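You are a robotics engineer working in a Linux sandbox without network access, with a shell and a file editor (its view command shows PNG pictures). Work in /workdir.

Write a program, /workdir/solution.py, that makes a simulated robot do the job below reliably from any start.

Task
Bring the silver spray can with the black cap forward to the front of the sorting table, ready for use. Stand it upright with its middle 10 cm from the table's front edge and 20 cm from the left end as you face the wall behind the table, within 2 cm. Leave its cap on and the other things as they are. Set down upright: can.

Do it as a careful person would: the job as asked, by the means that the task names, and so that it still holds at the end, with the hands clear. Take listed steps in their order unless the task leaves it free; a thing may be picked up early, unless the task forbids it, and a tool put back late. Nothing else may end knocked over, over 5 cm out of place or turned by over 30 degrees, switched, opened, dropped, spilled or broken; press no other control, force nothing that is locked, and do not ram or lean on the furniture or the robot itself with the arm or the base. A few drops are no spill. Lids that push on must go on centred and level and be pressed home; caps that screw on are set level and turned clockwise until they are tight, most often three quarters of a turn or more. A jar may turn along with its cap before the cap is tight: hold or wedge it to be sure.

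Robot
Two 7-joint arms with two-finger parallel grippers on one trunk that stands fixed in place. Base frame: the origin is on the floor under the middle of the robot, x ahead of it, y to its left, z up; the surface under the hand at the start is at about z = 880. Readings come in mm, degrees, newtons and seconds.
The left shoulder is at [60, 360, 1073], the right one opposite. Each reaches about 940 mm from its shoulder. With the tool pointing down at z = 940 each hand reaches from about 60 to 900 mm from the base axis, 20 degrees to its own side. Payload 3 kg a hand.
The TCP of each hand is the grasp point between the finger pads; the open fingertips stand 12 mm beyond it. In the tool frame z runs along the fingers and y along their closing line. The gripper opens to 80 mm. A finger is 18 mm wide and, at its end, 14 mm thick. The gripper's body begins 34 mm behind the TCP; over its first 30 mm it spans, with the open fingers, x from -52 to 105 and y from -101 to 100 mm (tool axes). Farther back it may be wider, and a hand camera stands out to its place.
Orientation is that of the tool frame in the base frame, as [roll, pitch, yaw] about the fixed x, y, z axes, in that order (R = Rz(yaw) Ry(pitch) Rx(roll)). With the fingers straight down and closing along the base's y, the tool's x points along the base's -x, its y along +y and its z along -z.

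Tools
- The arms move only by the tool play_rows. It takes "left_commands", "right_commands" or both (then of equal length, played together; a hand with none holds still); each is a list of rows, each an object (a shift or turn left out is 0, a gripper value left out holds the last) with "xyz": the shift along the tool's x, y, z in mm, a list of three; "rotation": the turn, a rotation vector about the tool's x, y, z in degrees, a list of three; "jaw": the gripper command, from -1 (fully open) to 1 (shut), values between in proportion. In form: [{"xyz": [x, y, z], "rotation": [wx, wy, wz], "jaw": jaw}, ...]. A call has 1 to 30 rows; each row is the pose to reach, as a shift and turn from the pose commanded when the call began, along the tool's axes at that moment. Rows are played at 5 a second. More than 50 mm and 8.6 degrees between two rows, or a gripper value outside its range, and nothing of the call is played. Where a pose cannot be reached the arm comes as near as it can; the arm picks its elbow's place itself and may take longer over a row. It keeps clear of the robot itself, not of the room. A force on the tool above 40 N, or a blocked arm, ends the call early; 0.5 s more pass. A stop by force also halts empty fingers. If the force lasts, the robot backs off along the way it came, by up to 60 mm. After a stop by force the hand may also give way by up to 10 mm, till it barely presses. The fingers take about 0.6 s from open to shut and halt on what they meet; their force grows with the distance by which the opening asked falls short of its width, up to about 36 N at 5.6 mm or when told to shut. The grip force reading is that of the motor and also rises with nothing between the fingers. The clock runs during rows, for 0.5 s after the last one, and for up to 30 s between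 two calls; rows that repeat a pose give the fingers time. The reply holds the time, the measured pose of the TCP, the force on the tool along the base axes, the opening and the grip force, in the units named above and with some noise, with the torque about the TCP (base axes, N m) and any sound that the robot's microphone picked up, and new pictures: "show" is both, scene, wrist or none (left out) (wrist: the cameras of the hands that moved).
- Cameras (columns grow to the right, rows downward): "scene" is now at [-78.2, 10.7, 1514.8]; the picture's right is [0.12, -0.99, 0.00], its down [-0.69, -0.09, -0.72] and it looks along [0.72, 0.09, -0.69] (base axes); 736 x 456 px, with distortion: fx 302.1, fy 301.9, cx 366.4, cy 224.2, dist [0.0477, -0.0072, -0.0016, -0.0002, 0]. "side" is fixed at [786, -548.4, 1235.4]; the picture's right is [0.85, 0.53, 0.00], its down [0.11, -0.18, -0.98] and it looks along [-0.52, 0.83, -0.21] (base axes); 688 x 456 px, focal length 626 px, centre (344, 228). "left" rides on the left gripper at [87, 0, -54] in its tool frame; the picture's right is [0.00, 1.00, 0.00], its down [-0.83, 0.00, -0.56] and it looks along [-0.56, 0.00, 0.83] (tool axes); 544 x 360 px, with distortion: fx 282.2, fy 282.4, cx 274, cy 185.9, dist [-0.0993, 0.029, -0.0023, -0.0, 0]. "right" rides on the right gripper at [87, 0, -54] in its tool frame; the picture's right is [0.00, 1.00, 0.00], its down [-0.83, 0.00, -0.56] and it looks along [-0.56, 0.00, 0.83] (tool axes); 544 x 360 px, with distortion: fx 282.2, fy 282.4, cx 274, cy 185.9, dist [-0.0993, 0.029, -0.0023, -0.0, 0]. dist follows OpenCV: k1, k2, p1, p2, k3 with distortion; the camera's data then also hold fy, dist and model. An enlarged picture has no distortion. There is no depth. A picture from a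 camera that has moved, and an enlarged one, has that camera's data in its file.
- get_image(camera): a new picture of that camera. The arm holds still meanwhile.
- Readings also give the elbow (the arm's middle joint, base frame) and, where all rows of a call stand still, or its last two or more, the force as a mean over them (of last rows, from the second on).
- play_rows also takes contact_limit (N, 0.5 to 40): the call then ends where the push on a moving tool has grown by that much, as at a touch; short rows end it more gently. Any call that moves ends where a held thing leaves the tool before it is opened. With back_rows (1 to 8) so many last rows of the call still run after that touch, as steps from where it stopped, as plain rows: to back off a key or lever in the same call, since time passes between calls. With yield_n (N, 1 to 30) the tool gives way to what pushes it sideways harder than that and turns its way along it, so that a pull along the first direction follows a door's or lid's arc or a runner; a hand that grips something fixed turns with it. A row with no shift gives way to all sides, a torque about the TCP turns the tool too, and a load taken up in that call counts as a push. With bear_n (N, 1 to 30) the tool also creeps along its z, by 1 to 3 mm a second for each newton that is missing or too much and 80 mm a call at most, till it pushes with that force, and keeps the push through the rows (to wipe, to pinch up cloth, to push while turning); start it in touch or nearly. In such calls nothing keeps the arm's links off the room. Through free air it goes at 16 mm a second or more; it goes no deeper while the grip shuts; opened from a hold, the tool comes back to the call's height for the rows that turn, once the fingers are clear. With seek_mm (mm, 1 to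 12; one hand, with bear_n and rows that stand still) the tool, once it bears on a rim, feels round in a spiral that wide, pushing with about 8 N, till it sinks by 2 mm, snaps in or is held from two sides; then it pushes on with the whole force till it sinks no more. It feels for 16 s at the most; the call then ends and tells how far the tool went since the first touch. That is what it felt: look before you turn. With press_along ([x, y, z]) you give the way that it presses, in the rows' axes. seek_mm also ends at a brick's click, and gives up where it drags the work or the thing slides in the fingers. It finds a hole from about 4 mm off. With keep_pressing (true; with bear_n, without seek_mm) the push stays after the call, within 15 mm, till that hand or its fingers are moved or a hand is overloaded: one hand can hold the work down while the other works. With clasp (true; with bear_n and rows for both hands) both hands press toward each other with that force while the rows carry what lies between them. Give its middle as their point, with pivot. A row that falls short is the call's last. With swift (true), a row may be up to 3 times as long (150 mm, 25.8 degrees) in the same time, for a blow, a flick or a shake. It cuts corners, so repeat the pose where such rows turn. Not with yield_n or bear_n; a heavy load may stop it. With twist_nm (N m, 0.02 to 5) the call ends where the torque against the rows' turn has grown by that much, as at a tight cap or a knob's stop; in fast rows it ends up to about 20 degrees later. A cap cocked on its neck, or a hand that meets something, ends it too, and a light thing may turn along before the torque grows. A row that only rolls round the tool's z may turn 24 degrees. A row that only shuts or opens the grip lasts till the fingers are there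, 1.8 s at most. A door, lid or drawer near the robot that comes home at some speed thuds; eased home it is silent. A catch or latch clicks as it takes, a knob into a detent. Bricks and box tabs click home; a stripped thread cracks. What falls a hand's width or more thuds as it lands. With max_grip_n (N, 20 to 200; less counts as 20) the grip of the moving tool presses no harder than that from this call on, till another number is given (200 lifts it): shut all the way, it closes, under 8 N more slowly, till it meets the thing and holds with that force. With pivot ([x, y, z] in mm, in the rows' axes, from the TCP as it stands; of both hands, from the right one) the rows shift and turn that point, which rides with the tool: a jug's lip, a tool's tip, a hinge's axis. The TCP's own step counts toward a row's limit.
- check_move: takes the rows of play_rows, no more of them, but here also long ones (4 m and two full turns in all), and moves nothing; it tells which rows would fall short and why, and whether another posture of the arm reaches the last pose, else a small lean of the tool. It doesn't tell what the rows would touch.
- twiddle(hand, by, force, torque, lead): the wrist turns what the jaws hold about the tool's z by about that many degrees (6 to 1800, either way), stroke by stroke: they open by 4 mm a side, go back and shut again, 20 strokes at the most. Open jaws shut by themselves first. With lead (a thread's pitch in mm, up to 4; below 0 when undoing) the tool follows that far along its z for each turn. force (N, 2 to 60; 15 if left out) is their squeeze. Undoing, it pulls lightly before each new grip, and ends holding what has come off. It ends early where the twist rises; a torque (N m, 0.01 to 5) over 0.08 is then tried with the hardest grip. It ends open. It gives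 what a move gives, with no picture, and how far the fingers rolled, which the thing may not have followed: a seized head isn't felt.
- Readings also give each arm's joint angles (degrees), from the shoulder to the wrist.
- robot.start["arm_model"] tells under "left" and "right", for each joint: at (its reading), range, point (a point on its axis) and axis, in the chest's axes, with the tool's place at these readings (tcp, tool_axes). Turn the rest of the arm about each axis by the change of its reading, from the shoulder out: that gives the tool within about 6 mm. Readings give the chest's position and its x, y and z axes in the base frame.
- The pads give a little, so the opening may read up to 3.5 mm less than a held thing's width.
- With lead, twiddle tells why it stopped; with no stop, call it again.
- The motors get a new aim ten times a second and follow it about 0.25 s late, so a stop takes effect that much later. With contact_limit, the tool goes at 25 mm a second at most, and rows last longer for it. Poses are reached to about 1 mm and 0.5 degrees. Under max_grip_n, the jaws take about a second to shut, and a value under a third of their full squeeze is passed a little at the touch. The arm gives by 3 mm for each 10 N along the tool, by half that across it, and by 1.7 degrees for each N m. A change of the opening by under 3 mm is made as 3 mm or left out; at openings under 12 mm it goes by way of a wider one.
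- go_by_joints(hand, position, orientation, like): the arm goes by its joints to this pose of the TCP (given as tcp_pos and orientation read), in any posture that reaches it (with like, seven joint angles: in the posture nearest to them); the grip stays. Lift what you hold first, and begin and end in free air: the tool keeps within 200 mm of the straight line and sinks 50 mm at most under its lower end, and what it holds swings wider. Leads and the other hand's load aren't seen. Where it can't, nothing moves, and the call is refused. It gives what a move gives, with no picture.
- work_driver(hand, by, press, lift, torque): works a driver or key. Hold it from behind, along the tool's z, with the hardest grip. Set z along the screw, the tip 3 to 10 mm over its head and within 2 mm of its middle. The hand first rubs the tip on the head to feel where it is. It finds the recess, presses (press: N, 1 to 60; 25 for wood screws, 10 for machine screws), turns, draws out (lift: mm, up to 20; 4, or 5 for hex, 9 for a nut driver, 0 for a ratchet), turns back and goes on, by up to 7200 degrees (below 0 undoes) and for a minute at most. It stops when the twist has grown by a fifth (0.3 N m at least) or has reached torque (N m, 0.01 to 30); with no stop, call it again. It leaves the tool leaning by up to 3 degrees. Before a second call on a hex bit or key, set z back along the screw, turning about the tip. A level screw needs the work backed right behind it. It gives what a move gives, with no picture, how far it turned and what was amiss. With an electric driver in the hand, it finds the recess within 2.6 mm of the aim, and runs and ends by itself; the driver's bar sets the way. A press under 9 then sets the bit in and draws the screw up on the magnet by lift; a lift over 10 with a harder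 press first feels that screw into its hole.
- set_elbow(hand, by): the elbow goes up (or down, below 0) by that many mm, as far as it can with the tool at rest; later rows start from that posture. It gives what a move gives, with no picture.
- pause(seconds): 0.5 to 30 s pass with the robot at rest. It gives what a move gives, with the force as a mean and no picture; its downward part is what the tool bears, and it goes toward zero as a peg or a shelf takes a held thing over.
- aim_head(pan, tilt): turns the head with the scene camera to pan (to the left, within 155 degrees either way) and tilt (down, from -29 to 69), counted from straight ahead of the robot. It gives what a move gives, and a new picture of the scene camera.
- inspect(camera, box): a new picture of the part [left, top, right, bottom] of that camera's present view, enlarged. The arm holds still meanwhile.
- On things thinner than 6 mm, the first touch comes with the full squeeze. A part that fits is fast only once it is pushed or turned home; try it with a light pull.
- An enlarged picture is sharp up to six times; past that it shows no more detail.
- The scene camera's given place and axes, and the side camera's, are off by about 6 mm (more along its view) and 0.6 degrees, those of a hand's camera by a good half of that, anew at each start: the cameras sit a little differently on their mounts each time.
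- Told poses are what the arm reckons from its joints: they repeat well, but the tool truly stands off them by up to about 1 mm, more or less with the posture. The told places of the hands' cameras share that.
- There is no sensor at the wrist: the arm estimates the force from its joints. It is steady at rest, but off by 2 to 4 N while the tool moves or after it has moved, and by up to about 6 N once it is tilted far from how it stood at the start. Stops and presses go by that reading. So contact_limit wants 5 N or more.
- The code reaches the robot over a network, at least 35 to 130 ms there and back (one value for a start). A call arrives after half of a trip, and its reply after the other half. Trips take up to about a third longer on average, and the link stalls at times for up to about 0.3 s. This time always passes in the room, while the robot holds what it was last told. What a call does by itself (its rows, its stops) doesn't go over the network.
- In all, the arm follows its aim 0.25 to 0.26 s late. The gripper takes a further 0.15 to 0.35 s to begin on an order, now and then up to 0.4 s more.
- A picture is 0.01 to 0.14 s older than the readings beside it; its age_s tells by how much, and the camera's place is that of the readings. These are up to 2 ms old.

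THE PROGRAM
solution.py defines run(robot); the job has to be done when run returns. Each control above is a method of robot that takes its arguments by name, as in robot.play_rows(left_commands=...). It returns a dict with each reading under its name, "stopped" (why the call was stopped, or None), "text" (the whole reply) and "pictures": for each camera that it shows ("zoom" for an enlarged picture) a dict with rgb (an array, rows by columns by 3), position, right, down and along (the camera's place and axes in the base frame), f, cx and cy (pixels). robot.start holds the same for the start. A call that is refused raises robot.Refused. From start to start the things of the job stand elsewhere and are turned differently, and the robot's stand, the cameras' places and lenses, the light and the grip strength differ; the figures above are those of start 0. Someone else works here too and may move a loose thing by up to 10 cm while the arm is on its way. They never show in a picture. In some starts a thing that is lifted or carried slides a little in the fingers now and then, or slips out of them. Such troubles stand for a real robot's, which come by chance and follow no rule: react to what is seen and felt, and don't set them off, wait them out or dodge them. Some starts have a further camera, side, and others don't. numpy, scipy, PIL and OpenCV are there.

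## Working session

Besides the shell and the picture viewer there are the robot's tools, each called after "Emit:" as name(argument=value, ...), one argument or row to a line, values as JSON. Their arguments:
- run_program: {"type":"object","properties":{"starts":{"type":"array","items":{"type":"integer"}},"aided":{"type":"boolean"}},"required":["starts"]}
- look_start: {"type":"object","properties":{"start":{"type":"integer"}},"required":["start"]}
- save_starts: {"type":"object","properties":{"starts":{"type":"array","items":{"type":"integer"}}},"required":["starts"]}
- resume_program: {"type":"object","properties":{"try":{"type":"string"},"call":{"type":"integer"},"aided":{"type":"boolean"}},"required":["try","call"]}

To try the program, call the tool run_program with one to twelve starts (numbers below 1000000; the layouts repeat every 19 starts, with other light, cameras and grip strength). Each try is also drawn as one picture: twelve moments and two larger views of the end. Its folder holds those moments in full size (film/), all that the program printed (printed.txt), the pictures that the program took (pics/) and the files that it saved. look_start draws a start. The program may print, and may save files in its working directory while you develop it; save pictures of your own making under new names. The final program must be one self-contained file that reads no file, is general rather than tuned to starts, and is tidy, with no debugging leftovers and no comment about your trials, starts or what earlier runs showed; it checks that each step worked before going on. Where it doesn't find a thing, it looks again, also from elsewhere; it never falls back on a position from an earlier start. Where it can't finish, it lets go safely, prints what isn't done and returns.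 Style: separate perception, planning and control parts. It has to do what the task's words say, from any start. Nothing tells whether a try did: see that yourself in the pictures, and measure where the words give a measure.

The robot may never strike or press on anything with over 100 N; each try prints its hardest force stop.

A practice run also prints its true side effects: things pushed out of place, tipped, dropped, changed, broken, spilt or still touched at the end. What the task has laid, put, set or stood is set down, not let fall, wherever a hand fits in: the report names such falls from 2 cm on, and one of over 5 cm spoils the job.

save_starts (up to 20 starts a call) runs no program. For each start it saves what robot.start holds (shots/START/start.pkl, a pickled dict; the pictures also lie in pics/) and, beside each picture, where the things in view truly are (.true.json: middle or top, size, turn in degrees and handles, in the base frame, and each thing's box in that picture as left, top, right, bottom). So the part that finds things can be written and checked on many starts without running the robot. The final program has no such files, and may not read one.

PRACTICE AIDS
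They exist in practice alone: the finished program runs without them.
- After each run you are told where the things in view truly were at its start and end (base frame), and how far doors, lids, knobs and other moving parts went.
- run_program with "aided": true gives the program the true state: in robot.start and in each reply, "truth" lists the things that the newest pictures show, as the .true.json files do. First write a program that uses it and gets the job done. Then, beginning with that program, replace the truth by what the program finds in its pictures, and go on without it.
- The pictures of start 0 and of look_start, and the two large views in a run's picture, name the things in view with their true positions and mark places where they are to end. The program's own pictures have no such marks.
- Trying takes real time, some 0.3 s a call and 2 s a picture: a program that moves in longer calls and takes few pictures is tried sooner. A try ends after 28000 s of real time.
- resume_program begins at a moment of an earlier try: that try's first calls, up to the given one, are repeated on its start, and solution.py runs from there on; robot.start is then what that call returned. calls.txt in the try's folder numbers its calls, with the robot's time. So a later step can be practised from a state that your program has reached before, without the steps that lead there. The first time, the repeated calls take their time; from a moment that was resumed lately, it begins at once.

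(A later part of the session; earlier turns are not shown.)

```bash
cd /workdir/dev; wc -l src/*.py; cat build.sh; cat src/0_head.py; cat src/1_see.py
```

```text
  125 src/0_head.py
  271 src/1_see.py
  340 src/2_plan.py
  113 src/3_ctl.py
  213 src/4_job.py
   45 src/9_dbg.py
    7 src/x.py
 1114 total
#!/bin/bash
cd /workdir/dev/src; cat 0_head.py 1_see.py 2_plan.py 3_ctl.py 4_job.py "$@" > /workdir/solution.py; python3 -m py_compile /workdir/solution.py; rm -rf /workdir/__pycache__
"""Stand the silver spray can 10 cm from the table's front edge and 20 cm from its left end.

The table's edges, the bins and the can are measured in pictures. One hand takes the can from
the side, by its body, so that nothing pulls on the cap. It carries the can low over the table,
sets it down by touch and withdraws; the result is measured, and corrected if need be.

Lengths are in mm and in the base frame, unless something else is said.
"""
from dataclasses import dataclass, replace
from typing import NamedTuple

import cv2
import numpy as np
from scipy.spatial.transform import Rotation

UP = np.array([0.0, 0.0, 1.0])
TABLE_Z = 880.0
FROM_FRONT, FROM_LEFT, TOLERANCE = 100.0, 200.0, 20.0

CAN_RADIUS, CAP_RADIUS = 32.0, 22.0
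SHOULDER_H, NECK_H, CAN_H = 150.0, 165.0, 200.0
BIN_H = 155.0


class Setback(Exception):
    """A step did not work out; the job goes on from a fresh look."""


# ------------------------------------------------------------------------------------------------
# Geometry. These helpers work alike on single items and on stacks of them.
# ------------------------------------------------------------------------------------------------

def norm(v):
    return np.linalg.norm(v, axis=-1)


def unit(v):
    return v / np.maximum(norm(v), 1e-9)[..., None]


def dot(a, b):
    return (a * b).sum(-1)


def turned(rot, v):
    return np.einsum("...ij,...j->...i", rot, v)


def inverse(rot):
    return np.swapaxes(rot, -1, -2)


def spin(axis, angle):
    """Rotation matrix about a unit axis, by an angle in radians."""
    cross = np.cross(np.eye(3), axis)
    angle = np.asarray(angle, float)[..., None, None]
    return np.eye(3) + np.sin(angle) * cross + (1 - np.cos(angle)) * (cross @ cross)


def rotation_vector(rot):
    return Rotation.from_matrix(rot).as_rotvec()


def rotation_matrix(vector):
    return Rotation.from_rotvec(vector).as_matrix()


class Pose(NamedTuple):
    """The tool's place and axes."""
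    pos: np.ndarray
    rot: np.ndarray

    def raised(self, height):
        return Pose(self.pos + height * UP, self.rot)

    def backed(self, distance):
        return Pose(self.pos - distance * self.rot[..., 2], self.rot)

    def toward(self, other, share):
        turn = rotation_vector(other.rot @ inverse(self.rot))
        return Pose(self.pos + share * (other.pos - self.pos),
                    rotation_matrix(share * turn) @ self.rot)

    def pick(self, index):
        return Pose(self.pos[index], self.rot[index])


class Can(NamedTuple):
    """The middle of the can's bottom, and the direction from there to its cap."""
    foot: np.ndarray
    axis: np.ndarray

    @property
    def middle(self):
        return self.foot + NECK_H / 2 * self.axis

    @property
    def tilt(self):
        return np.degrees(np.arccos(np.clip(self.axis[2], -1, 1)))


@dataclass
class Table:
    """The table's own frame begins at its front left corner: x to the wall, y to the left."""
    corner: np.ndarray
    heading: float
    depth: float = np.inf
    bins_front: float = np.inf
    bins_left: float = -np.inf

    @property
    def rot(self):
        return spin(UP, self.heading)

    def local(self, points):
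        return (points - self.corner) @ self.rot

    def point(self, x, y, z=0.0):
        return np.stack(np.broadcast_arrays(x, y, z), -1) @ self.rot.T + self.corner

    @property
    def goal(self):
        return self.point(FROM_FRONT, -FROM_LEFT)


# ------------------------------------------------------------------------------------------------
# Perception
# ------------------------------------------------------------------------------------------------

CAN_LIKENESS = 0.45   # the least score of a sighting, on a scale from 0 to 1
PAD_LIKENESS = 0.6

# The corners of an open finger's dark pad as its hand's camera sees them, in the tool frame.
PAD_OUTLINE = np.array([(9, 40.7, 9.3), (9, 49.2, 9.3), (9, 49.2, -6.7), (9, 47.3, -6.7),
                        (-9, 48.8, -5.4), (-9, 41.8, -5.4)])
PAD_EDGES = ((0, 1), (1, 2), (3, 4), (4, 5))


class View:
    """A picture with its camera. Colour is held as log brightness, warmth and greenness."""

    def __init__(self, picture, shift=0.0):
        self.pos = np.asarray(picture["position"], float) + shift
        self.axes = np.array([picture["right"], picture["down"], picture["along"]], float)
        self.focal = np.array([picture["f"], picture.get("fy", picture["f"])], float)
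        self.centre = np.array([picture["cx"], picture["cy"]], float)
        self.dist = np.asarray(picture.get("dist", np.zeros(5)), float)
        rgb = cv2.GaussianBlur(np.asarray(picture["rgb"], np.float32), (0, 0), 0.8)
        red, green, blue = np.moveaxis(np.log(rgb + 10), -1, 0)
        colour = np.dstack([(red + green + blue) / 3, red - blue, green - (red + blue) / 2])
        grey = (abs(colour[..., 1]) < 0.35) & (colour[..., 0] > np.percentile(colour[..., 0], 25))
        if grey.any():
            colour[..., 1:] -= np.median(colour[grey][:, 1:], 0)
        self.colour = colour

    def colour_at(self, points):
        """The colour in which points appear; NaN for those outside the picture."""
        local = ((points - self.pos) @ self.axes.T).astype(np.float32)
        depth = np.maximum(local[..., 2], 1)
        x, y = local[..., 0] / depth, local[..., 1] / depth
        k1, k2, p1, p2, k3 = self.dist.tolist()
        r2 = np.minimum(x * x + y * y, 9)
        gain = 1 + r2 * (k1 + r2 * (k2 + r2 * k3))
        u = (x * gain + 2 * p1 * x * y + p2 * (r2 + 2 * x * x)) * self.focal[0] + self.centre[0]
        v = (y * gain + 2 * p2 * x * y + p1 * (r2 + 2 * y * y)) * self.focal[1] + self.centre[1]
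        height, width = self.colour.shape[:2]
        inside = ((local[..., 2] > 1) & (r2 < 3.5)
                  & (u >= 0) & (u <= width - 1) & (v >= 0) & (v <= height - 1))
        u, v = (np.where(inside, w, 0).astype(np.float32) for w in (u, v))
        colour = cv2.remap(self.colour, u, v, cv2.INTER_LINEAR)
        colour[~inside] = np.nan
        return colour

    def step_across(self, points, tangents, slack):
        """Colour on one side of a line less that on the other, a pixel or slack mm from it."""
        rays = points - self.pos
        offset = np.maximum(slack, 1.2 * norm(rays) / self.focal[0])[..., None]
        offset = offset * unit(np.cross(tangents, rays))
        return self.colour_at(points + offset) - self.colour_at(points - offset)


def is_wood(colour):
    return (colour[..., 1] > 0.3) & (colour[..., 2] > -0.08)


def is_bin(colour):
    return (colour[..., 1] < -0.4) | (colour[..., 2] < -0.3)


def ramp(value, zero, one):
    return np.clip((value - zero) / (one - zero), 0, 1)


def seen_mean(values, least):
    """Row means over what is in the picture; too few values count as padded with zeros."""
    return np.nansum(values, 1) / np.maximum(np.isfinite(values).sum(1), least)


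def climb(score, start, spread, rounds=12, samples=240):
    """Maximise score(parameters, slack) by sampling ever more closely about the best found."""
    random = np.random.default_rng(0)
    best, cover = np.asarray(start, float), np.diag(np.square(spread, dtype=float))
    for slack in np.linspace(0.5, 0, rounds) * spread[0] * 0.75 ** np.arange(rounds):
        trials = random.multivariate_normal(best, cover, samples)
        trials[0] = best
        elite = trials[np.argsort(-score(trials, slack))[:samples // 10]]
        cover = 0.7 * (elite - best).T @ (elite - best) / len(elite) + 0.3 * cover
        best = elite[:len(elite) // 3].mean(0)
    return best, score(best[None], 0.0)[0]


def mount_error(view, tool):
    """How far a hand's camera sits from its told place (tool axes), by the open fingers' pads."""
    shares = np.linspace(0.12, 0.88, 8)[:, None]
    points, tangents = [], []
    for side in (1, -1):
        corners = PAD_OUTLINE * (1, side, 1)
        for a, b in PAD_EDGES:
            points.append(corners[a] + shares * (corners[b] - corners[a]))
            tangents.append(np.tile(side * (corners[b] - corners[a]), (len(shares), 1)))
    points, tangents = np.concatenate(points), np.concatenate(tangents) @ tool.rot.T

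    def score(errors, slack):
        places = (points - errors[:, None]) @ tool.rot.T + tool.pos
        rise = np.nan_to_num(view.step_across(places, tangents, slack)[..., 0])
        return np.tanh(np.maximum(rise, 0) / 0.3).mean(1)

    error, likeness = climb(score, np.zeros(3), (4, 3, 4), samples=500)
    return error, likeness


def rough_table(view):
    """The table's corner and heading from a wide view, or None."""
    x, y = np.meshgrid(np.arange(0, 1400, 4.0), np.arange(-1000, 800, 4.0))
    wood = is_wood(view.colour_at(np.dstack([x, y, np.full_like(x, TABLE_Z)]))).astype(np.uint8)
    wood = cv2.morphologyEx(wood, cv2.MORPH_OPEN, np.ones((5, 5), np.uint8))
    count, labels, stats, _ = cv2.connectedComponentsWithStats(wood)
    if count < 2 or stats[1:, cv2.CC_STAT_AREA].max() < 5000:
        return None
    top = labels == 1 + stats[1:, cv2.CC_STAT_AREA].argmax()
    points = np.stack([x[top], y[top], np.full(top.sum(), TABLE_Z)], 1)

    def corner_at(heading):
        local = points @ spin(UP, heading)
        left = np.percentile(local[:, 1], 99.7)
        front = np.percentile(local[local[:, 1] > left - 50, 0], 1)
        on_edges = (abs(local[:, 0] - front - 8) < 8).sum() + 2 * (local[:, 1] > left - 12).sum()
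        return on_edges, Table(spin(UP, heading) @ (front, left, TABLE_Z), heading)

    return max(map(corner_at, np.radians(np.arange(-30, 30.1, 1))), key=lambda pair: pair[0])[1]


def wood_edge(view, starts, outward, length):
    """Where the wood ends along scans that run outward from the starts: points on one line."""
    steps = np.arange(0, length, 0.5)
    colour = view.colour_at(starts[:, None] + steps[:, None] * outward)
    points = []
    for start, wood, seen in zip(starts, is_wood(colour), np.isfinite(colour[..., 0])):
        solid = np.flatnonzero(np.convolve(wood, np.ones(16), "full")[:len(wood)] >= 16)
        if len(solid) and solid[-1] + 10 < len(steps) and seen[solid[-1] + 10]:
            points.append(start + steps[solid[-1]] * outward)
    if len(points) < 12:
        return None
    points = np.array(points)
    along, out = points @ np.cross(UP, outward), points @ outward
    rests = out - np.linspace(-0.15, 0.15, 121)[:, None] * along
    agree = (abs(rests[:, :, None] - rests[:, None, :]) < 2).reshape(-1, len(points))
    on_line = agree[agree.sum(1).argmax()]
    return points[on_line] if on_line.sum() >= 12 else None


def measure_corner(view, table):
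    """The table's corner and heading from a view down onto the corner, or None."""
    ahead, leftward = table.rot.T[:2]
    stations = np.arange(50, 330, 6.0)
    front = wood_edge(view, table.point(120, -stations), -ahead, 200)
    left = wood_edge(view, table.point(stations, -90), leftward, 180)
    if front is None or left is None:
        return None
    spread = np.concatenate([left - left.mean(0), np.cross(front - front.mean(0), UP)])
    ahead = np.linalg.svd(spread, full_matrices=False)[2][0]
    ahead = ahead * np.sign(ahead[0])
    leftward = np.cross(UP, ahead)
    if max((front @ ahead).std(), (left @ leftward).std()) > 2.5:
        return None
    corner = (front @ ahead).mean() * ahead + (left @ leftward).mean() * leftward + TABLE_Z * UP
    return Table(corner, np.arctan2(ahead[1], ahead[0]))


def measure_surroundings(view, table):
    """The table with its back edge and the extent of the bins filled in, or None."""
    back = wood_edge(view, table.point(350, -np.arange(15, 430, 6.0)), table.rot[:, 0], 600)
    if back is None:
        return None
    depth = table.local(back)[:, 0].mean()
    x, y = np.meshgrid(np.arange(20, depth, 2.0), np.arange(-800, -20, 2.0))
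    colour = view.colour_at(table.point(x, y))
    vivid = cv2.morphologyEx(is_bin(colour).astype(np.uint8), cv2.MORPH_OPEN, np.ones((7, 7)))
    # Near its foot a bin mirrors the wood and looks almost grey.
    bins = cv2.dilate(vivid, np.ones((25, 25))) & (is_bin(colour) | (colour[..., 1] < 0.05))
    bins = cv2.morphologyEx(bins, cv2.MORPH_OPEN, np.ones((30, 30))) > 0
    if not bins.any():
        return replace(table, depth=depth)
    return replace(table, depth=depth, bins_front=x[bins].min() - 3, bins_left=y[bins].max() + 3)


def can_likeness(view, feet, axes, slack):
    """How well the picture shows a black-capped silver can, for each of these placings."""
    feet, axes = feet[:, None], axes[:, None]
    sight = view.pos - feet
    rise = dot(sight, axes)
    radial = sight - rise[..., None] * axes
    facing, distance = unit(radial), norm(radial)
    sideways = np.cross(axes, facing)

    def surface(heights, radius, angles):
        outward = np.cos(angles)[..., None] * facing + np.sin(angles)[..., None] * sideways
        return feet + np.asarray(heights)[..., None] * axes + radius * outward, outward

    def contrast(points, tangents):
        step = norm(view.step_across(points, tangents, slack) * (1, 1.3, 1.3))
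        return step / (step + 0.12)

    def flanks(heights, radius):
        graze = np.arccos(np.minimum(radius / distance, 1))
        return np.concatenate([contrast(surface(heights, radius, side * graze)[0], axes)
                               for side in (1, -1)], 1)

    def ring(height, radius, degrees):
        points, outward = surface(height, radius, np.radians(degrees))
        return contrast(points, np.cross(axes, outward))

    def patch(heights, radius):
        heights, degrees = (grid.ravel() for grid in np.meshgrid(heights, (-35, 0, 35)))
        return view.colour_at(surface(heights, radius, np.radians(degrees))[0])

    arc = np.linspace(-55, 55, 7)
    from_above = np.where(rise > CAN_H, 180, 0)
    outline = np.concatenate([
        flanks(np.linspace(15, SHOULDER_H - 4, 9), CAN_RADIUS),
        flanks(np.linspace(NECK_H + 8, CAN_H - 4, 5), CAP_RADIUS),
        ring(NECK_H, CAP_RADIUS, arc), ring(CAN_H, CAP_RADIUS, arc + from_above),
        ring(SHOULDER_H, CAN_RADIUS, arc[1:-1]), ring(0.0, CAN_RADIUS, arc[1:-1])], 1)

    cap = patch((174, 183, 192), CAP_RADIUS)
    metal = np.concatenate([patch((155, 159), 27), patch((70, 100, 130), CAN_RADIUS)], 1)
    darker = seen_mean(metal[..., 0], 1)[:, None] - cap[..., 0]
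    black = seen_mean(ramp(darker, 0.1, 0.45) * ramp(norm(cap[..., 1:]), 0.5, 0.3), 6)
    brighter = metal[..., 0] - seen_mean(cap[..., 0], 1)[:, None]
    silver = seen_mean(ramp(brighter, 0.05, 0.35) * ramp(norm(metal[..., 1:]), 0.5, 0.3), 6)
    return seen_mean(outline, 26) * black * silver


def fit_standing_can(view, foot, spread, free_height):
    """Refine the place of an upright can; gives the can and its score."""
    def score(feet, slack):
        return can_likeness(view, feet, np.broadcast_to(UP, feet.shape), slack)

    foot, likeness = climb(score, foot, (spread, spread, 3.0 if free_height else 0.0))
    return Can(foot, UP), likeness


def find_standing_can(view, table, free_height):
    """Search the table for the upright can; gives the best sighting and its score."""
    x, y = np.meshgrid(np.arange(10, table.depth, 6.0), np.arange(-800, -10, 6.0))
    feet = table.point(x.ravel(), y.ravel())
    feet = feet[np.isfinite(view.colour_at(feet[:, None] + NECK_H * UP)[:, 0, 0])]
    if not len(feet):
        return None, 0.0
    scores = can_likeness(view, feet, np.broadcast_to(UP, feet.shape), 4.5)
    fits = []
    for _ in range(3):
        foot = feet[scores.argmax()]
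        scores[norm(feet - foot) < 30] = 0
        fits.append(fit_standing_can(view, foot, 5.0, free_height))
    return max(fits, key=lambda fit: fit[1])


def fit_held_can(view, tool, guess):
    """The can between the fingers, which may have slid or swung there; gives it and its score."""
    across = tool.rot[:, 1]
    pinch = dot(tool.pos - guess.foot, guess.axis)

    def placings(trials):
        axes = spin(across, trials[:, 3] / 60) @ guess.axis
        return guess.foot + pinch * (guess.axis - axes) + trials[:, :3] @ tool.rot.T, axes

    def score(trials, slack):
        return can_likeness(view, *placings(trials), slack)

    fits = [climb(score, (slid, 0, 0, 0), (4, 1, 2.5, 3), rounds=16) for slid in (0, -10, -20)]
    best, likeness = max(fits, key=lambda fit: fit[1])
    feet, axes = placings(best[None])
    return Can(feet[0], axes[0]), likeness
```

```bash
cd /workdir/dev; cat src/2_plan.py
```

```text
# ------------------------------------------------------------------------------------------------
# Planning
# ------------------------------------------------------------------------------------------------

GRIP_H = 120.0        # above the can's foot: on the body, and over its centre of mass
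GRIP_AHEAD = 3.0      # the can's axis lies this far beyond the TCP, and so clear of the palm
STAND_OFF = 150.0     # the level approach begins this far from the grip
HOVER = 175.0         # this far above the grip the whole hand is higher than the can
LIFT = 28.0           # enough to pass over flat things on the table
WITHDRAW = 90.0
SIDE_ROOM = 590.0     # the arms stay within this distance of the table's left end
MAST, MAST_RADIUS = np.array([-150.0, 0.0]), 70.0
SHOULDER_RADIUS = 135.0
MIN_CLEARANCE = 6.0
FAR = 5000.0

# The hand as balls: x, y, z in the tool frame, and radius.
HAND_BALLS = np.array(
    [(0, y, z, 31) for y in (-71, -35, 0, 35, 71) for z in (-65, -90)]
    + [(x, y, -46, 12) for x in (-12, 12) for y in (-90, 90)]
    + [(0, side * y, z, r) for side in (-1, 1) for y, z, r in ((47, 3, 12), (53, -20, 15))]
    + [(88, 0, -56, 22), (52, 0, -72, 14), (-36, 0, -54, 22)], float)


def angle_about(axis, source, target):
    """The turn about an axis that takes one vector to another."""
    return np.arctan2(np.cross(source, target) @ axis,
                      dot(source, target) - (source @ axis) * (target @ axis))


def two_turns(outer, inner, source, target, branch):
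    """The turns about two crossing axes that take source to target; NaN where none do."""
    cos, normal = outer @ inner, np.cross(outer, inner)
    a = (cos * (source @ inner) - target @ outer) / (cos * cos - 1)
    b = (cos * (target @ outer) - source @ inner) / (cos * cos - 1)
    square = (dot(source, source) - a * a - b * b - 2 * a * b * cos) / (normal @ normal)
    c = branch * np.sqrt(np.where(square >= 0, square, np.nan))
    between = a[:, None] * outer + b[:, None] * inner + c[:, None] * normal
    return angle_about(outer, between, target), angle_about(inner, source, between)


class ArmModel:
    """Kinematics and bulk of one arm. Joint angles are in radians, one posture to a row."""

    def __init__(self, start, hand):
        model = start["arm_model"][hand]
        chest, origin = np.array(start["chest axes"]).T, np.array(start["chest position"])
        self.hand = hand
        self.side = 1 if hand == "left" else -1
        self.home = np.radians(model["at"])
        self.low, self.high = np.radians(model["range"]).T
        self.points = np.array(model["point"]) @ chest.T + origin
        self.axes = unit(np.array(model["axis"]) @ chest.T)
        self.tool = Pose(chest @ model["tcp"] + origin, chest @ np.array(model["tool_axes"]).T)
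        self.balls, self.radii = self._bulk()

    def _bulk(self):
        """Balls that fill the links: their centres link by link, and all their radii."""
        shoulder, upper, elbow, wrist, flange = self.points[[1, 2, 3, 4, 6]]
        ahead = self.tool.rot[:, 2]
        forearm = self.axes[4] * np.sign(self.axes[4] @ (wrist - elbow))
        inward = -self.side * self.axes[5]
        hub = flange + ahead * ((wrist - flange) @ ahead)
        links = {
            2: [((shoulder + upper) / 2, 68)] + [(elbow + t * self.axes[3], 62) for t in (-55, 55)],
            4: [(wrist - along * forearm + across * inward, radius) for along, across, radius in (
                (330, 0, 62), (275, 0, 62), (220, 0, 62), (170, 50, 50), (115, 80, 45),
                (60, 85, 48), (0, 80, 56))],
            5: [(wrist, 60), ((wrist + hub) / 2, 60), (hub, 56), (hub - 35 * ahead, 54)],
            6: [(hub + 55 * ahead, 50), (hub + 90 * ahead, 50)]
            + [(self.tool.pos + self.tool.rot @ ball[:3], ball[3]) for ball in HAND_BALLS]}
        centres = {link: np.array([c for c, _ in balls]) for link, balls in links.items()}
        return centres, np.array([r for balls in links.values() for _, r in balls], float)

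    def _frames(self, joints):
        rot, shift, frames = np.eye(3), np.zeros(3), []
        for axis, point, angle in zip(self.axes, self.points, (joints - self.home).T):
            turn = spin(axis, angle)
            shift = shift + turned(rot, point - turn @ point)
            rot = rot @ turn
            frames.append((rot, shift))
        return frames

    def pose(self, joints):
        rot, shift = self._frames(joints)[-1]
        return Pose(rot @ self.tool.pos + shift, rot @ self.tool.rot)

    def centres(self, joints):
        frames = self._frames(joints)
        return np.concatenate([balls @ inverse(frames[link][0]) + frames[link][1][:, None]
                               for link, balls in self.balls.items()], 1)

    def jacobian(self, joints):
        """Tool motion (metres, radians) for each joint's turn."""
        frames = self._frames(joints)
        tcp = frames[-1][0] @ self.tool.pos + frames[-1][1]
        columns = []
        for (rot, shift), axis, point in zip(frames, self.axes, self.points):
            lever = (tcp - rot @ point - shift) / 1000
            columns.append(np.concatenate([np.cross(rot @ axis, lever), rot @ axis], 1))
        return np.stack(columns, -1)

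    def play(self, joints):
        """Degrees left to the nearest joint stop."""
        return np.degrees(np.minimum(joints - self.low, self.high - joints).min(-1))

    def follow(self, joints, target):
        """Go to nearby poses with the least joint motion, as the arm does in rows.

        Gives the postures, by how much they miss, and the agility: the Jacobian's least gain."""
        def error():
            pose = self.pose(joints)
            return np.concatenate([(target.pos - pose.pos) / 1000,
                                   rotation_vector(target.rot @ inverse(pose.rot))], 1)

        def step(jacobian, wanted):
            square = jacobian @ inverse(jacobian) + 1e-5 * np.eye(6)
            weights = np.linalg.solve(square, wanted[..., None])[..., 0]
            return np.clip(turned(inverse(jacobian), weights), -0.4, 0.4)

        wanted = error()
        midway = self.jacobian(joints + step(self.jacobian(joints), wanted) / 2)
        joints = joints + step(midway, wanted)
        joints = joints + step(midway, error())
        agility = np.sqrt(abs(np.linalg.eigvalsh(midway @ inverse(midway))[:, 0]))
        return joints, 1000 * norm(error()[:, :3]), agility

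    def postures(self, pose, spacing=8.0):
        """All postures that reach a pose, sampled along the last joint's range."""
        shoulder, elbow, wrist, flange = self.points[[0, 3, 4, 6]]
        axes = self.axes
        turn7 = np.arange(self.low[6], self.high[6], np.radians(spacing)) - self.home[6]
        whole, undo7 = pose.rot @ self.tool.rot.T, spin(axes[6], -turn7)
        rot6 = whole @ undo7
        reach = (undo7 @ (wrist - flange) + flange - self.tool.pos) @ whole.T + pose.pos - shoulder
        fore, upper = wrist - elbow, shoulder - elbow
        r_fore, r_upper = norm(np.cross(fore, axes[3])), norm(np.cross(upper, axes[3]))
        cos = ((r_fore ** 2 + r_upper ** 2 + ((fore - upper) @ axes[3]) ** 2 - dot(reach, reach))
               / (2 * r_fore * r_upper))
        bend = np.arccos(np.where(abs(cos) <= 1, cos, np.nan))
        along, across = np.tile(axes[2], (len(turn7), 1)), np.tile(axes[1], (len(turn7), 1))
        found = []
        for turn4 in angle_about(axes[3], fore, upper) + np.array([bend, -bend]):
            rot4 = spin(axes[3], turn4)
            for wrist_branch in (1, -1):
                turn5, turn6 = two_turns(axes[4], axes[5], turned(inverse(rot6), -reach),
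                                         inverse(rot4) @ upper - fore, wrist_branch)
                rot3 = rot6 @ inverse(rot4 @ spin(axes[4], turn5) @ spin(axes[5], turn6))
                for shoulder_branch in (1, -1):
                    turn1, turn2 = two_turns(axes[0], axes[1], along, rot3 @ axes[2],
                                             shoulder_branch)
                    rest = inverse(spin(axes[0], turn1) @ spin(axes[1], turn2)) @ rot3
                    turn3 = angle_about(axes[2], across, rest @ axes[1])
                    found.append(np.stack([turn1, turn2, turn3, turn4, turn5, turn6, turn7], 1))
        joints = (np.concatenate(found) + self.home - self.low) % (2 * np.pi) + self.low
        return joints[self.play(joints) > 3]


def box_distance(points, low, high):
    outside = np.maximum(np.subtract(low, points), np.subtract(points, high))
    return norm(np.maximum(outside, 0)) + np.minimum(outside.max(-1), 0)


def upright_distance(table, points):
    """Distance from what rises beside the working space: the wall and the bins."""
    local = table.local(points)
    bins = box_distance(local, (table.bins_front, -FAR, -FAR), (FAR, table.bins_left, BIN_H))
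    return np.minimum(bins, table.depth - local[..., 0])


def clearance(arm, joints, table, headroom=0.0):
    """The arm's least distance from the room and the robot; the table counts headroom higher."""
    centres = arm.centres(joints)
    local = table.local(centres)
    distance = np.minimum.reduce([
        upright_distance(table, centres),
        box_distance(local, (0, -FAR, -FAR), (FAR, 0, headroom)),
        SIDE_ROOM - local[..., 1],
        norm(centres[..., :2] - MAST) - MAST_RADIUS,
        norm(centres[..., :2] - arm.points[0, :2] * (1, -1)) - SHOULDER_RADIUS,
        arm.side * centres[..., 1] + 360]) - arm.radii
    outer = slice(len(arm.balls[2]) + len(arm.balls[4]), None)
    from_base = centres[:, outer] - arm.points[0]
    from_base[..., 2] = np.maximum(from_base[..., 2], 0)
    own_base = norm(from_base) - arm.radii[outer] - SHOULDER_RADIUS
    return np.minimum(distance.min(-1), own_base.min(-1))


class Outlook(NamedTuple):
    """The worst that a motion meets: clearance (mm), joint play (degrees), and agility."""
    clearance: np.ndarray
    play: np.ndarray
    agility: np.ndarray

    def plus(self, other):
        return Outlook(*np.minimum(self, other))

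    def pick(self, index):
        return Outlook(*(part[index] for part in self))

    @property
    def merit(self):
        merit = (np.minimum(self.clearance, 40) + np.minimum(self.play, 15)
                 + 200 * np.minimum(self.agility, 0.08))
        return np.where((self.clearance > MIN_CLEARANCE) & (self.play > 1), merit, -np.inf)


def rehearse(arm, joints, poses, table, steps=6):
    """Follow straight lines through the poses; gives the last postures and the outlook."""
    outlook = Outlook(*np.full((3, len(joints)), np.inf))
    for source, target in zip(poses, poses[1:]):
        for share in np.arange(1, steps + 1) / steps:
            joints, miss, agility = arm.follow(joints, source.toward(target, share))
            play = np.where(miss < 2, arm.play(joints), 0)
            outlook = outlook.plus(Outlook(clearance(arm, joints, table), play, agility))
    return joints, outlook


def swing_clearance(arm, source, targets, table):
    """Clearance of joint-space moves that are to pass higher than the can, wherever it is."""
    return np.min([clearance(arm, source + share * (targets - source), table, CAN_H)
                   for share in np.linspace(0.1, 1, 10)], 0)


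def level_axes(azimuth):
    """Tool axes with the fingers level, pointing this way (radians), and the camera on top."""
    return spin(UP, azimuth) @ np.array([[0.0, 0, 1], [0, -1, 0], [1, 0, 0]])


def downward_axes(table, lean=0.0):
    """Tool axes with the fingers down, leaning back toward the robot by so many degrees."""
    return table.rot @ spin(np.array([0.0, 1, 0]), np.radians(lean)) @ np.diag([-1.0, 1, -1])


def grip_pose(foot, rot):
    return Pose(foot + GRIP_H * UP, rot).backed(GRIP_AHEAD)


def approach_poses(grip):
    """The way from above to the grip."""
    return [grip.backed(STAND_OFF).raised(HOVER), grip.backed(STAND_OFF), grip]


def carry_poses(grip, release):
    """The way from the grip to the release, and clear of the can again."""
    away = release.backed(WITHDRAW)
    lifted = grip.raised(LIFT)
    return [grip, lifted, lifted.toward(release.raised(LIFT), 0.5), release.raised(LIFT), release,
            away, away.raised(HOVER)]


def holding_pose(held, foot, rot):
    """The pose, with about these axes, at which a can held so (tool frame) is upright at foot."""
    rot = rotation_matrix(np.cross(rot @ held.axis, UP)) @ rot
    return Pose(foot - rot @ held.foot, rot)


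def parking_pose(table, side):
    return Pose(np.array([420.0, side * 470.0, TABLE_Z + 400]), downward_axes(table))


def corner_view_pose(table):
    """The hand's camera looks straight down from just inside the table's corner."""
    return Pose(table.point(120.0, -80.0, 310.0), downward_axes(table, lean=34.0))


def overview_pose(table, ahead=290.0, left=-220.0):
    return Pose(table.point(ahead, left, 390.0), downward_axes(table))


def plan_swing(arm, now, pose, table):
    """The handiest posture at a high pose that the arm can swing to, or None."""
    joints = arm.postures(pose, spacing=3.0)
    if not len(joints):
        return None
    margin = swing_clearance(arm, now, joints, table)
    merit = (np.minimum(margin, 30) + np.minimum(arm.play(joints), 20)
             - 5 * norm(joints - now) - 5 * norm(joints - arm.home))
    k = np.where(margin > -10, merit, -np.inf).argmax()
    return joints[k] if margin[k] > -10 else None


def plan_withdrawal(arm, now, pose, table):
    """The way from a low pose back and up to where the hand is higher than the can."""
    rise = TABLE_Z + GRIP_H + HOVER - pose.pos[2]
    ways = [[pose, pose.backed(back), pose.backed(back).raised(rise)]
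            for back in (WITHDRAW, 60.0, STAND_OFF, 0.0)]
    return next((way for way in ways if passable(arm, now, way, table)), ways[0])[1:]


def passable(arm, now, poses, table):
    outlook = rehearse(arm, now[None], poses, table, steps=10)[1]
    return outlook.clearance[0] > MIN_CLEARANCE


class Plan(NamedTuple):
    merit: float
    hand: str
    hover_joints: np.ndarray
    grip_rot: np.ndarray


def plan_releases(arm, joints, grips, table, foot):
    """For each gripping posture, the best way to face at the release: its outlook and axes."""
    turns = np.radians([0, -15, 15, -30, 30, -50, 50, -70, 70])
    index = np.repeat(np.arange(len(joints)), len(turns))
    turns = np.tile(turns, len(joints))
    releases = grip_pose(foot, spin(UP, turns) @ grips.rot[index])
    _, outlook = rehearse(arm, joints[index], carry_poses(grips.pick(index), releases), table)
    merit = (outlook.merit - 2 * abs(turns)).reshape(len(joints), -1)
    best = merit.argmax(1) + merit.shape[1] * np.arange(len(joints))
    return outlook.pick(best), releases.rot[best]


def plan_grip(arm, now, table, foot):
    """The best side grip for one arm that also gets the can to its place, or None."""
    azimuths = np.radians(np.arange(-120, 121, 5))
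    found = [arm.postures(grip_pose(foot, level_axes(table.heading + a))) for a in azimuths]
    joints, azimuths = np.concatenate(found), np.repeat(azimuths, [len(f) for f in found])
    free = clearance(arm, joints, table) > MIN_CLEARANCE
    if not free.any():
        return None
    joints, azimuths = joints[free], azimuths[free]
    grips = grip_pose(foot, level_axes(table.heading + azimuths))

    hover, outlook = rehearse(arm, joints, approach_poses(grips)[::-1], table)
    swing = swing_clearance(arm, now, hover, table)
    outlook = outlook.plus(outlook._replace(
        clearance=np.minimum(clearance(arm, joints, table), 3 * swing)))
    effort = norm(hover - now) + 2 * abs(azimuths)
    best = np.argsort(effort - outlook.merit)[:120]
    hover, grips, outlook, effort = hover[best], grips.pick(best), outlook.pick(best), effort[best]

    joints, inward = rehearse(arm, hover, approach_poses(grips), table, steps=12)
    onward, _ = plan_releases(arm, joints, grips, table, table.goal)
    merit = outlook.plus(inward).plus(onward).merit - effort
    k = merit.argmax()
    return Plan(merit[k], arm.hand, hover[k], grips.rot[k]) if np.isfinite(merit[k]) else None
```

```bash
cd /workdir/dev; cat src/3_ctl.py src/4_job.py src/9_dbg.py; cat lib.py
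```

```text
# ------------------------------------------------------------------------------------------------
# Control
# ------------------------------------------------------------------------------------------------

FAST, CAREFUL, SLOW = 35.0, 15.0, 6.0   # mm from row to row
MAX_ROWS = 30


class Hand:
    """One arm with its gripper and camera. Both hands keep their readings in one shared dict."""

    def __init__(self, robot, name, readings):
        self.robot, self.name, self.readings = robot, name, readings
        self.model = ArmModel(robot.start, name)
        self.mount, self.mount_likeness = np.zeros(3), PAD_LIKENESS
        self._calibrate(robot.start["pictures"].get(name))

    @property
    def pose(self):
        angles = self.readings[f"{self.name}_orientation"]
        return Pose(np.array(self.readings[f"{self.name}_tcp_pos"], float),
                    Rotation.from_euler("xyz", angles, degrees=True).as_matrix())

    @property
    def joints(self):
        return np.radians(self.readings[f"{self.name}_joint angles"])

    @property
    def gap(self):
        return self.readings[f"{self.name}_finger_gap"]

    @property
    def holds_can(self):
        return abs(self.gap - (2 * CAN_RADIUS - 1.5)) < 4

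    def _call(self, control, **arguments):
        try:
            reply = control(**arguments)
        except self.robot.Refused as refusal:
            raise Setback(f"the robot refused a call: {refusal}") from None
        self.readings.update(reply)
        return reply

    def _play(self, rows, **options):
        return self._call(self.robot.play_rows, **{f"{self.name}_commands": rows}, **options)

    def _calibrate(self, picture):
        if picture is not None and self.gap > 78 and self.mount_likeness < 0.95:
            error, likeness = mount_error(View(picture), self.pose)
            if likeness > self.mount_likeness:
                self.mount, self.mount_likeness = error, likeness

    def look(self):
        picture = self._call(self.robot.get_image, camera=self.name)["pictures"][self.name]
        self._calibrate(picture)
        return View(picture, self.pose.rot @ self.mount)

    def _rows(self, source, target, step):
        """Rows along a straight line, with a soft start and end."""
        shift = source.rot.T @ (target.pos - source.pos)
        turn = np.degrees(rotation_vector(source.rot.T @ target.rot))
        count = int(np.ceil(1.3 * max(norm(shift), 5.5 * norm(turn), 1) / step))
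        times = np.arange(1, count + 1) / count
        shares = (times + (1 - np.cos(np.pi * times)) / 2) / 2
        return [{"xyz": (s * shift).tolist(), "rotation": (s * turn).tolist()} for s in shares]

    def glide(self, target, step, within=4.0):
        """Go straight to a pose; a stop on the way or a shortfall is a setback."""
        source = self.pose
        legs = 1 + len(self._rows(source, target, step)) // (MAX_ROWS - 2)
        for leg in range(1, legs + 1):
            rows = self._rows(self.pose, source.toward(target, leg / legs), step)
            stopped = self._play(rows[:MAX_ROWS])["stopped"]
            if stopped:
                raise Setback(f"the {self.name} hand was stopped: {stopped}")
        if norm(self.pose.pos - target.pos) > within:
            raise Setback(f"the {self.name} hand fell short of its aim")

    def press_to(self, target):
        """Creep toward a pose; tells whether a touch ended the move."""
        rows = self._rows(self.pose, target, 3.5)[:MAX_ROWS]
        return bool(self._play(rows, contact_limit=6.0)["stopped"])

    def swing(self, joints):
        """Go by the joints, in hops short enough to keep to the line that was checked."""
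        source = self.joints
        hops = int(np.ceil(abs(joints - source).max() / np.radians(50)))
        for hop in range(1, hops + 1):
            posture = source + (joints - source) * hop / hops
            pose = self.model.pose(posture[None]).pick(0)
            stopped = self._call(
                self.robot.go_by_joints, hand=self.name, position=pose.pos.tolist(),
                orientation=roll_pitch_yaw(pose.rot), like=np.degrees(posture).tolist())["stopped"]
            if stopped:
                raise Setback(f"the {self.name} arm was stopped: {stopped}")

    def shut(self):
        self._play([{"jaw": 1.0}] * 3)

    def open(self):
        self._play([{"jaw": -1.0}] * 3)
        if self.gap < 76:
            raise Setback(f"the {self.name} fingers did not open")


def roll_pitch_yaw(rot):
    """In degrees; exact also where the pitch is a right angle, as it is with level fingers."""
    yaw = np.arctan2(rot[1, 0], rot[0, 0])
    rest = spin(UP, -yaw) @ rot
    return np.degrees([np.arctan2(-rest[1, 2], rest[1, 1]),
                       np.arctan2(-rest[2, 0], rest[0, 0]), yaw]).tolist()


# ------------------------------------------------------------------------------------------------
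# The job
# ------------------------------------------------------------------------------------------------

ATTEMPTS = 12
GOOD_ENOUGH = 7.0
APPROACH_STOPS = (110.0, 75.0, 45.0, 20.0, 0.0)
CARRY_LEG = 90.0


class Job:
    def __init__(self, robot):
        self.robot = robot
        readings = dict(robot.start)
        self.hands = {name: Hand(robot, name, readings) for name in ("left", "right")}
        self.scout = self.hands["left"]
        self.worker = None
        self.table = None
        self.held = None

    def run(self):
        for _ in range(ATTEMPTS):
            try:
                self.make_safe()
                if self.table is None:
                    self.survey()
                can, measured = self.locate_can()
                miss = norm((can.foot - self.table.goal)[:2])
                if measured and miss < GOOD_ENOUGH:
                    self.park(self.worker or self.scout, self.table)
                    print(f"Done: the can stands {miss:.0f} mm from its place, with its cap on.")
                    return
                self.take(can)
                self.carry()
                self.set_down()
            except Setback as setback:
                print(f"Setback: {setback}.")
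        try:
            self.make_safe()
        except Setback as setback:
            print(f"Could not withdraw: {setback}.")
        print("Not done: the can was not seen standing at its place.")

    # Looking ------------------------------------------------------------------------------------

    def scene_views(self):
        """Pictures from the head: as it stands, then turned this way and that."""
        yield View(self.robot.get_image(camera="scene")["pictures"]["scene"])
        for pan in (0.0, 20.0, -20.0):
            yield View(self.robot.aim_head(pan=pan, tilt=45.0)["pictures"]["scene"])

    def survey(self):
        """Find the table with the head, then measure it from close by with a hand's camera."""
        table = next(filter(None, map(rough_table, self.scene_views())), None)
        if table is None:
            raise Setback("the table is not in sight")
        self.park(self.hands["right"], table)
        for _ in range(3):
            self.go_high(self.scout, corner_view_pose(table), table)
            view = self.scout.look()
            table = measure_corner(view, table)
            if table is None:
                raise Setback("the table's corner could not be measured")
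            if table.local(view.pos)[0] > 15 and table.local(view.pos)[1] < -15:
                break
        for ahead in (290.0, 350.0):
            self.go_high(self.scout, overview_pose(table, ahead), table)
            self.table = measure_surroundings(self.scout.look(), table)
            if self.table:
                return
        raise Setback("the table's back edge could not be measured")

    def can_views(self):
        """Ever more views of the table, each with whether it is near enough to measure by."""
        yield (self.worker or self.scout).look(), True
        yield next(self.scene_views()), False
        self.park(self.hands["right"], self.table)
        self.worker = None
        for ahead, left in ((100.0, -220.0), (290.0, -220.0), (100.0, -480.0)):
            self.go_high(self.scout, overview_pose(self.table, ahead, left), self.table)
            yield self.scout.look(), True
        self.park(self.scout, self.table)
        for view in self.scene_views():
            yield view, False

    def locate_can(self):
        for view, near in self.can_views():
            can, likeness = find_standing_can(view, self.table, free_height=near)
            if likeness > CAN_LIKENESS:
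                return can, near
        raise Setback("the can is not in sight")

    def sight_can(self, expected, leeway):
        """Measure the can anew with the working hand's camera; it has to be about as expected."""
        can, likeness = fit_standing_can(self.worker.look(), expected.foot, leeway / 2.5, True)
        if likeness < CAN_LIKENESS or norm((can.foot - expected.foot)[:2]) > leeway:
            raise Setback("the can is not where it was seen before")
        return can

    def check_hold(self):
        """Make sure that the can is still in the fingers, and note how it sits there now."""
        hand = self.worker
        if not hand.holds_can:
            raise Setback("the can is not in the fingers")
        view, tool = hand.look(), hand.pose
        guess = Can(tool.pos + tool.rot @ self.held.foot, tool.rot @ self.held.axis)
        can, likeness = fit_held_can(view, tool, guess)
        if likeness < CAN_LIKENESS:
            raise Setback("the can is not seen in the fingers")
        self.held = Can(tool.rot.T @ (can.foot - tool.pos), tool.rot.T @ can.axis)

    # Moving the empty hands ---------------------------------------------------------------------

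    def go_high(self, hand, pose, table):
        """Go to a pose that is higher than the can, on a way that is so, too."""
        rise = TABLE_Z + CAN_H + 90 - hand.pose.pos[2]
        if rise > 10:
            hand.glide(hand.pose.raised(rise), FAST, within=30)
        if norm(hand.pose.pos - pose.pos) < 5 and norm(rotation_vector(hand.pose.rot @ pose.rot.T)) < 0.05:
            return
        joints = plan_swing(hand.model, hand.joints, pose, table)
        if joints is None:
            raise Setback(f"the {hand.name} arm has no clear way")
        hand.swing(joints)

    def park(self, hand, table):
        self.go_high(hand, parking_pose(table, hand.model.side), table)

    def make_safe(self):
        """Put down whatever the working hand holds, and take the hand away from it."""
        hand = self.worker
        if hand is None:
            return
        if hand.gap < 76:
            if self.held is not None and hand.holds_can:
                self.lower()
            hand.open()
        self.held = None
        if hand.pose.pos[2] < TABLE_Z + GRIP_H + HOVER - 20:
            back, up = plan_withdrawal(hand.model, hand.joints, hand.pose, self.table)
            hand.glide(back, CAREFUL, within=20)
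            hand.glide(up, FAST, within=20)

    # Handling the can ---------------------------------------------------------------------------

    def take(self, can):
        """Come up to the can from the side, looking again at each step, and grip its body."""
        plans = [plan_grip(hand.model, hand.joints, self.table, can.foot)
                 for hand in self.hands.values()]
        current = (self.worker or self.scout).name
        plan = max(filter(None, plans), key=lambda p: p.merit + 3 * (p.hand == current),
                   default=None)
        if plan is None:
            raise Setback("no hand can reach the can's side")
        for hand in self.hands.values():
            if hand.name != plan.hand:
                self.park(hand, self.table)
        hand = self.worker = self.hands[plan.hand]
        hand.swing(plan.hover_joints)

        can = self.sight_can(can, leeway=15.0)
        way = approach_poses(grip_pose(can.foot, plan.grip_rot))
        if not passable(hand.model, hand.joints, [hand.pose] + way[1:], self.table):
            raise Setback("the way to the can is not clear")
        hand.glide(way[1], FAST * 0.7)
        for distance in APPROACH_STOPS:
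            can = self.sight_can(can, leeway=10.0 if distance > 30 else 5.0)
            hand.glide(grip_pose(can.foot, plan.grip_rot).backed(distance), CAREFUL, within=3)
        can = self.sight_can(can, leeway=5.0)
        hand.shut()
        self.surface = can.foot[2]
        self.held = Can(hand.pose.rot.T @ (can.foot - hand.pose.pos), hand.pose.rot.T @ UP)
        self.check_hold()

    def carry(self):
        """Bring the can over its place, low and upright, checking the hold after each leg."""
        hand = self.worker
        grip = hand.pose
        source = grip.pos + grip.rot @ self.held.foot
        target = np.append(self.table.goal[:2], self.surface)
        outlook, rots = plan_releases(hand.model, hand.joints[None], grip.pick(None), self.table,
                                      target)
        if outlook.clearance[0] < MIN_CLEARANCE:
            raise Setback("the way to the can's place is not clear")
        first, last = Pose(source, grip.rot), Pose(target, rots[0])
        length = max(norm(target - source), 200 * norm(rotation_vector(last.rot @ first.rot.T)))
        legs = int(np.ceil(length / CARRY_LEG))
        for leg in range(legs + 1):
            stage = first.toward(last, leg / max(legs, 1)).raised(LIFT)
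            hand.glide(holding_pose(self.held, *stage), CAREFUL if leg else SLOW)
            self.check_hold()
        hand.glide(holding_pose(self.held, target + 10 * UP, last.rot), SLOW)
        self.check_hold()
        hand.glide(holding_pose(self.held, target + 6 * UP, last.rot), SLOW)

    def lower(self):
        """Lower the held can till the table bears it."""
        hand = self.worker
        for _ in range(3):
            height = (hand.pose.pos + hand.pose.rot @ self.held.foot)[2] - self.surface
            touched = hand.press_to(hand.pose.raised(-max(height, 0) - 5))
            height = (hand.pose.pos + hand.pose.rot @ self.held.foot)[2] - self.surface
            if touched and height < 3:
                return

    def set_down(self):
        self.lower()
        self.worker.open()
        self.make_safe()


def run(robot):
    Job(robot).run()


np.set_printoptions(precision=1, suppress=True, linewidth=200)
_job = [None]
import builtins
_log = open('log.txt', 'w')
def print(*a):
    builtins.print(*a, file=_log, flush=True)
    if not str(a[0]).startswith(' '): builtins.print(*a)
def _truth():
    T = {t['name']: t for t in _job[0].scout.readings.get('truth', [])}
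    t = T.get('capped cleaner can')
    return (np.array(t['centre']), t['tilt']) if t else (np.full(3, np.nan), None)
def _wrap(name, show):
    f = globals()[name]
    def g(*a, **k):
        r = f(*a, **k); print(' ', name, show(r, *a, **k)); return r
    globals()[name] = g
def _can(r, *a, **k):
    c, t = _truth()
    return r[0] and '%s tilt %.1f s %.2f err %s truetilt %s' % (r[0].middle, r[0].tilt, r[1], r[0].middle - c, t)
_fit = fit_standing_can
def _sight(self, expected, leeway, f=Job.sight_can):
    global fit_standing_can
    _wrap('fit_standing_can', _can)
    try: return f(self, expected, leeway)
    finally: fit_standing_can = _fit
Job.sight_can = _sight
_wrap('find_standing_can', _can); _wrap('fit_held_can', lambda r, v, tool, g: (_can(r), tool.rot.T @ (r[0].foot - tool.pos), _job[0].worker.gap))
for _n in ('rough_table', 'measure_corner', 'measure_surroundings'):
    _wrap(_n, lambda t, *a: t and '%s %.2f deg depth %.0f bins %.0f %.0f' % (t.corner, np.degrees(t.heading), t.depth, t.bins_front, t.bins_left))
_wrap('plan_grip', lambda p, *a: p and (p.hand, round(p.merit), round(np.degrees(np.arctan2(p.grip_rot[1, 2], p.grip_rot[0, 2]))), np.degrees(p.hover_joints).round()))
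_call = Hand._call
def _logged(self, control, **k):
    r = _call(self, control, **k)
    if 'camera' not in k:
        tb = _job[0].table
        print('     ', r.get('time_s'), self.name[0], 'J' if 'like' in k else 'R', self.pose.pos, np.degrees(self.joints).round(), self.readings[self.name + '_ft_force'], self.gap,
              tb and 'clr %.0f' % clearance(self.model, self.joints[None], tb)[0], r['stopped'] or '', 'off %.0f' % abs(np.degrees(self.joints) - k['like']).max() if 'like' in k else '', r.get('sound', ''))
    return r
Hand._call = _logged
def run(robot):
    _job[0] = Job(robot); _job[0].run()
    print(' mounts', [(h.mount, round(h.mount_likeness, 2)) for h in _job[0].hands.values()])
    print('END', _job[0].table and _job[0].table.goal, _truth())
exec(''.join(open('/workdir/dev/src/'+f).read() for f in('0_head.py','1_see.py','2_plan.py')))
from truth import load
import time,json,glob,os,re
np.set_printoptions(precision=1,suppress=True,linewidth=200)
def tool(d,h): return Pose(np.array(d[h+'_tcp_pos']),Rotation.from_euler('xyz',d[h+'_orientation'],degrees=True).as_matrix())
def pic(f):
    p=json.load(open(f[:-4]+'.json')); p['rgb']=cv2.imread(f)[...,::-1]; return p
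def px(v,X):
    l=(np.atleast_2d(X)-v.pos)@v.axes.T
    return cv2.projectPoints(l.astype(float),np.zeros(3),np.zeros(3),np.array([[v.focal[0],0,v.centre[0]],[0,v.focal[1],v.centre[1]],[0,0,1]]),v.dist)[0][:,0]
```

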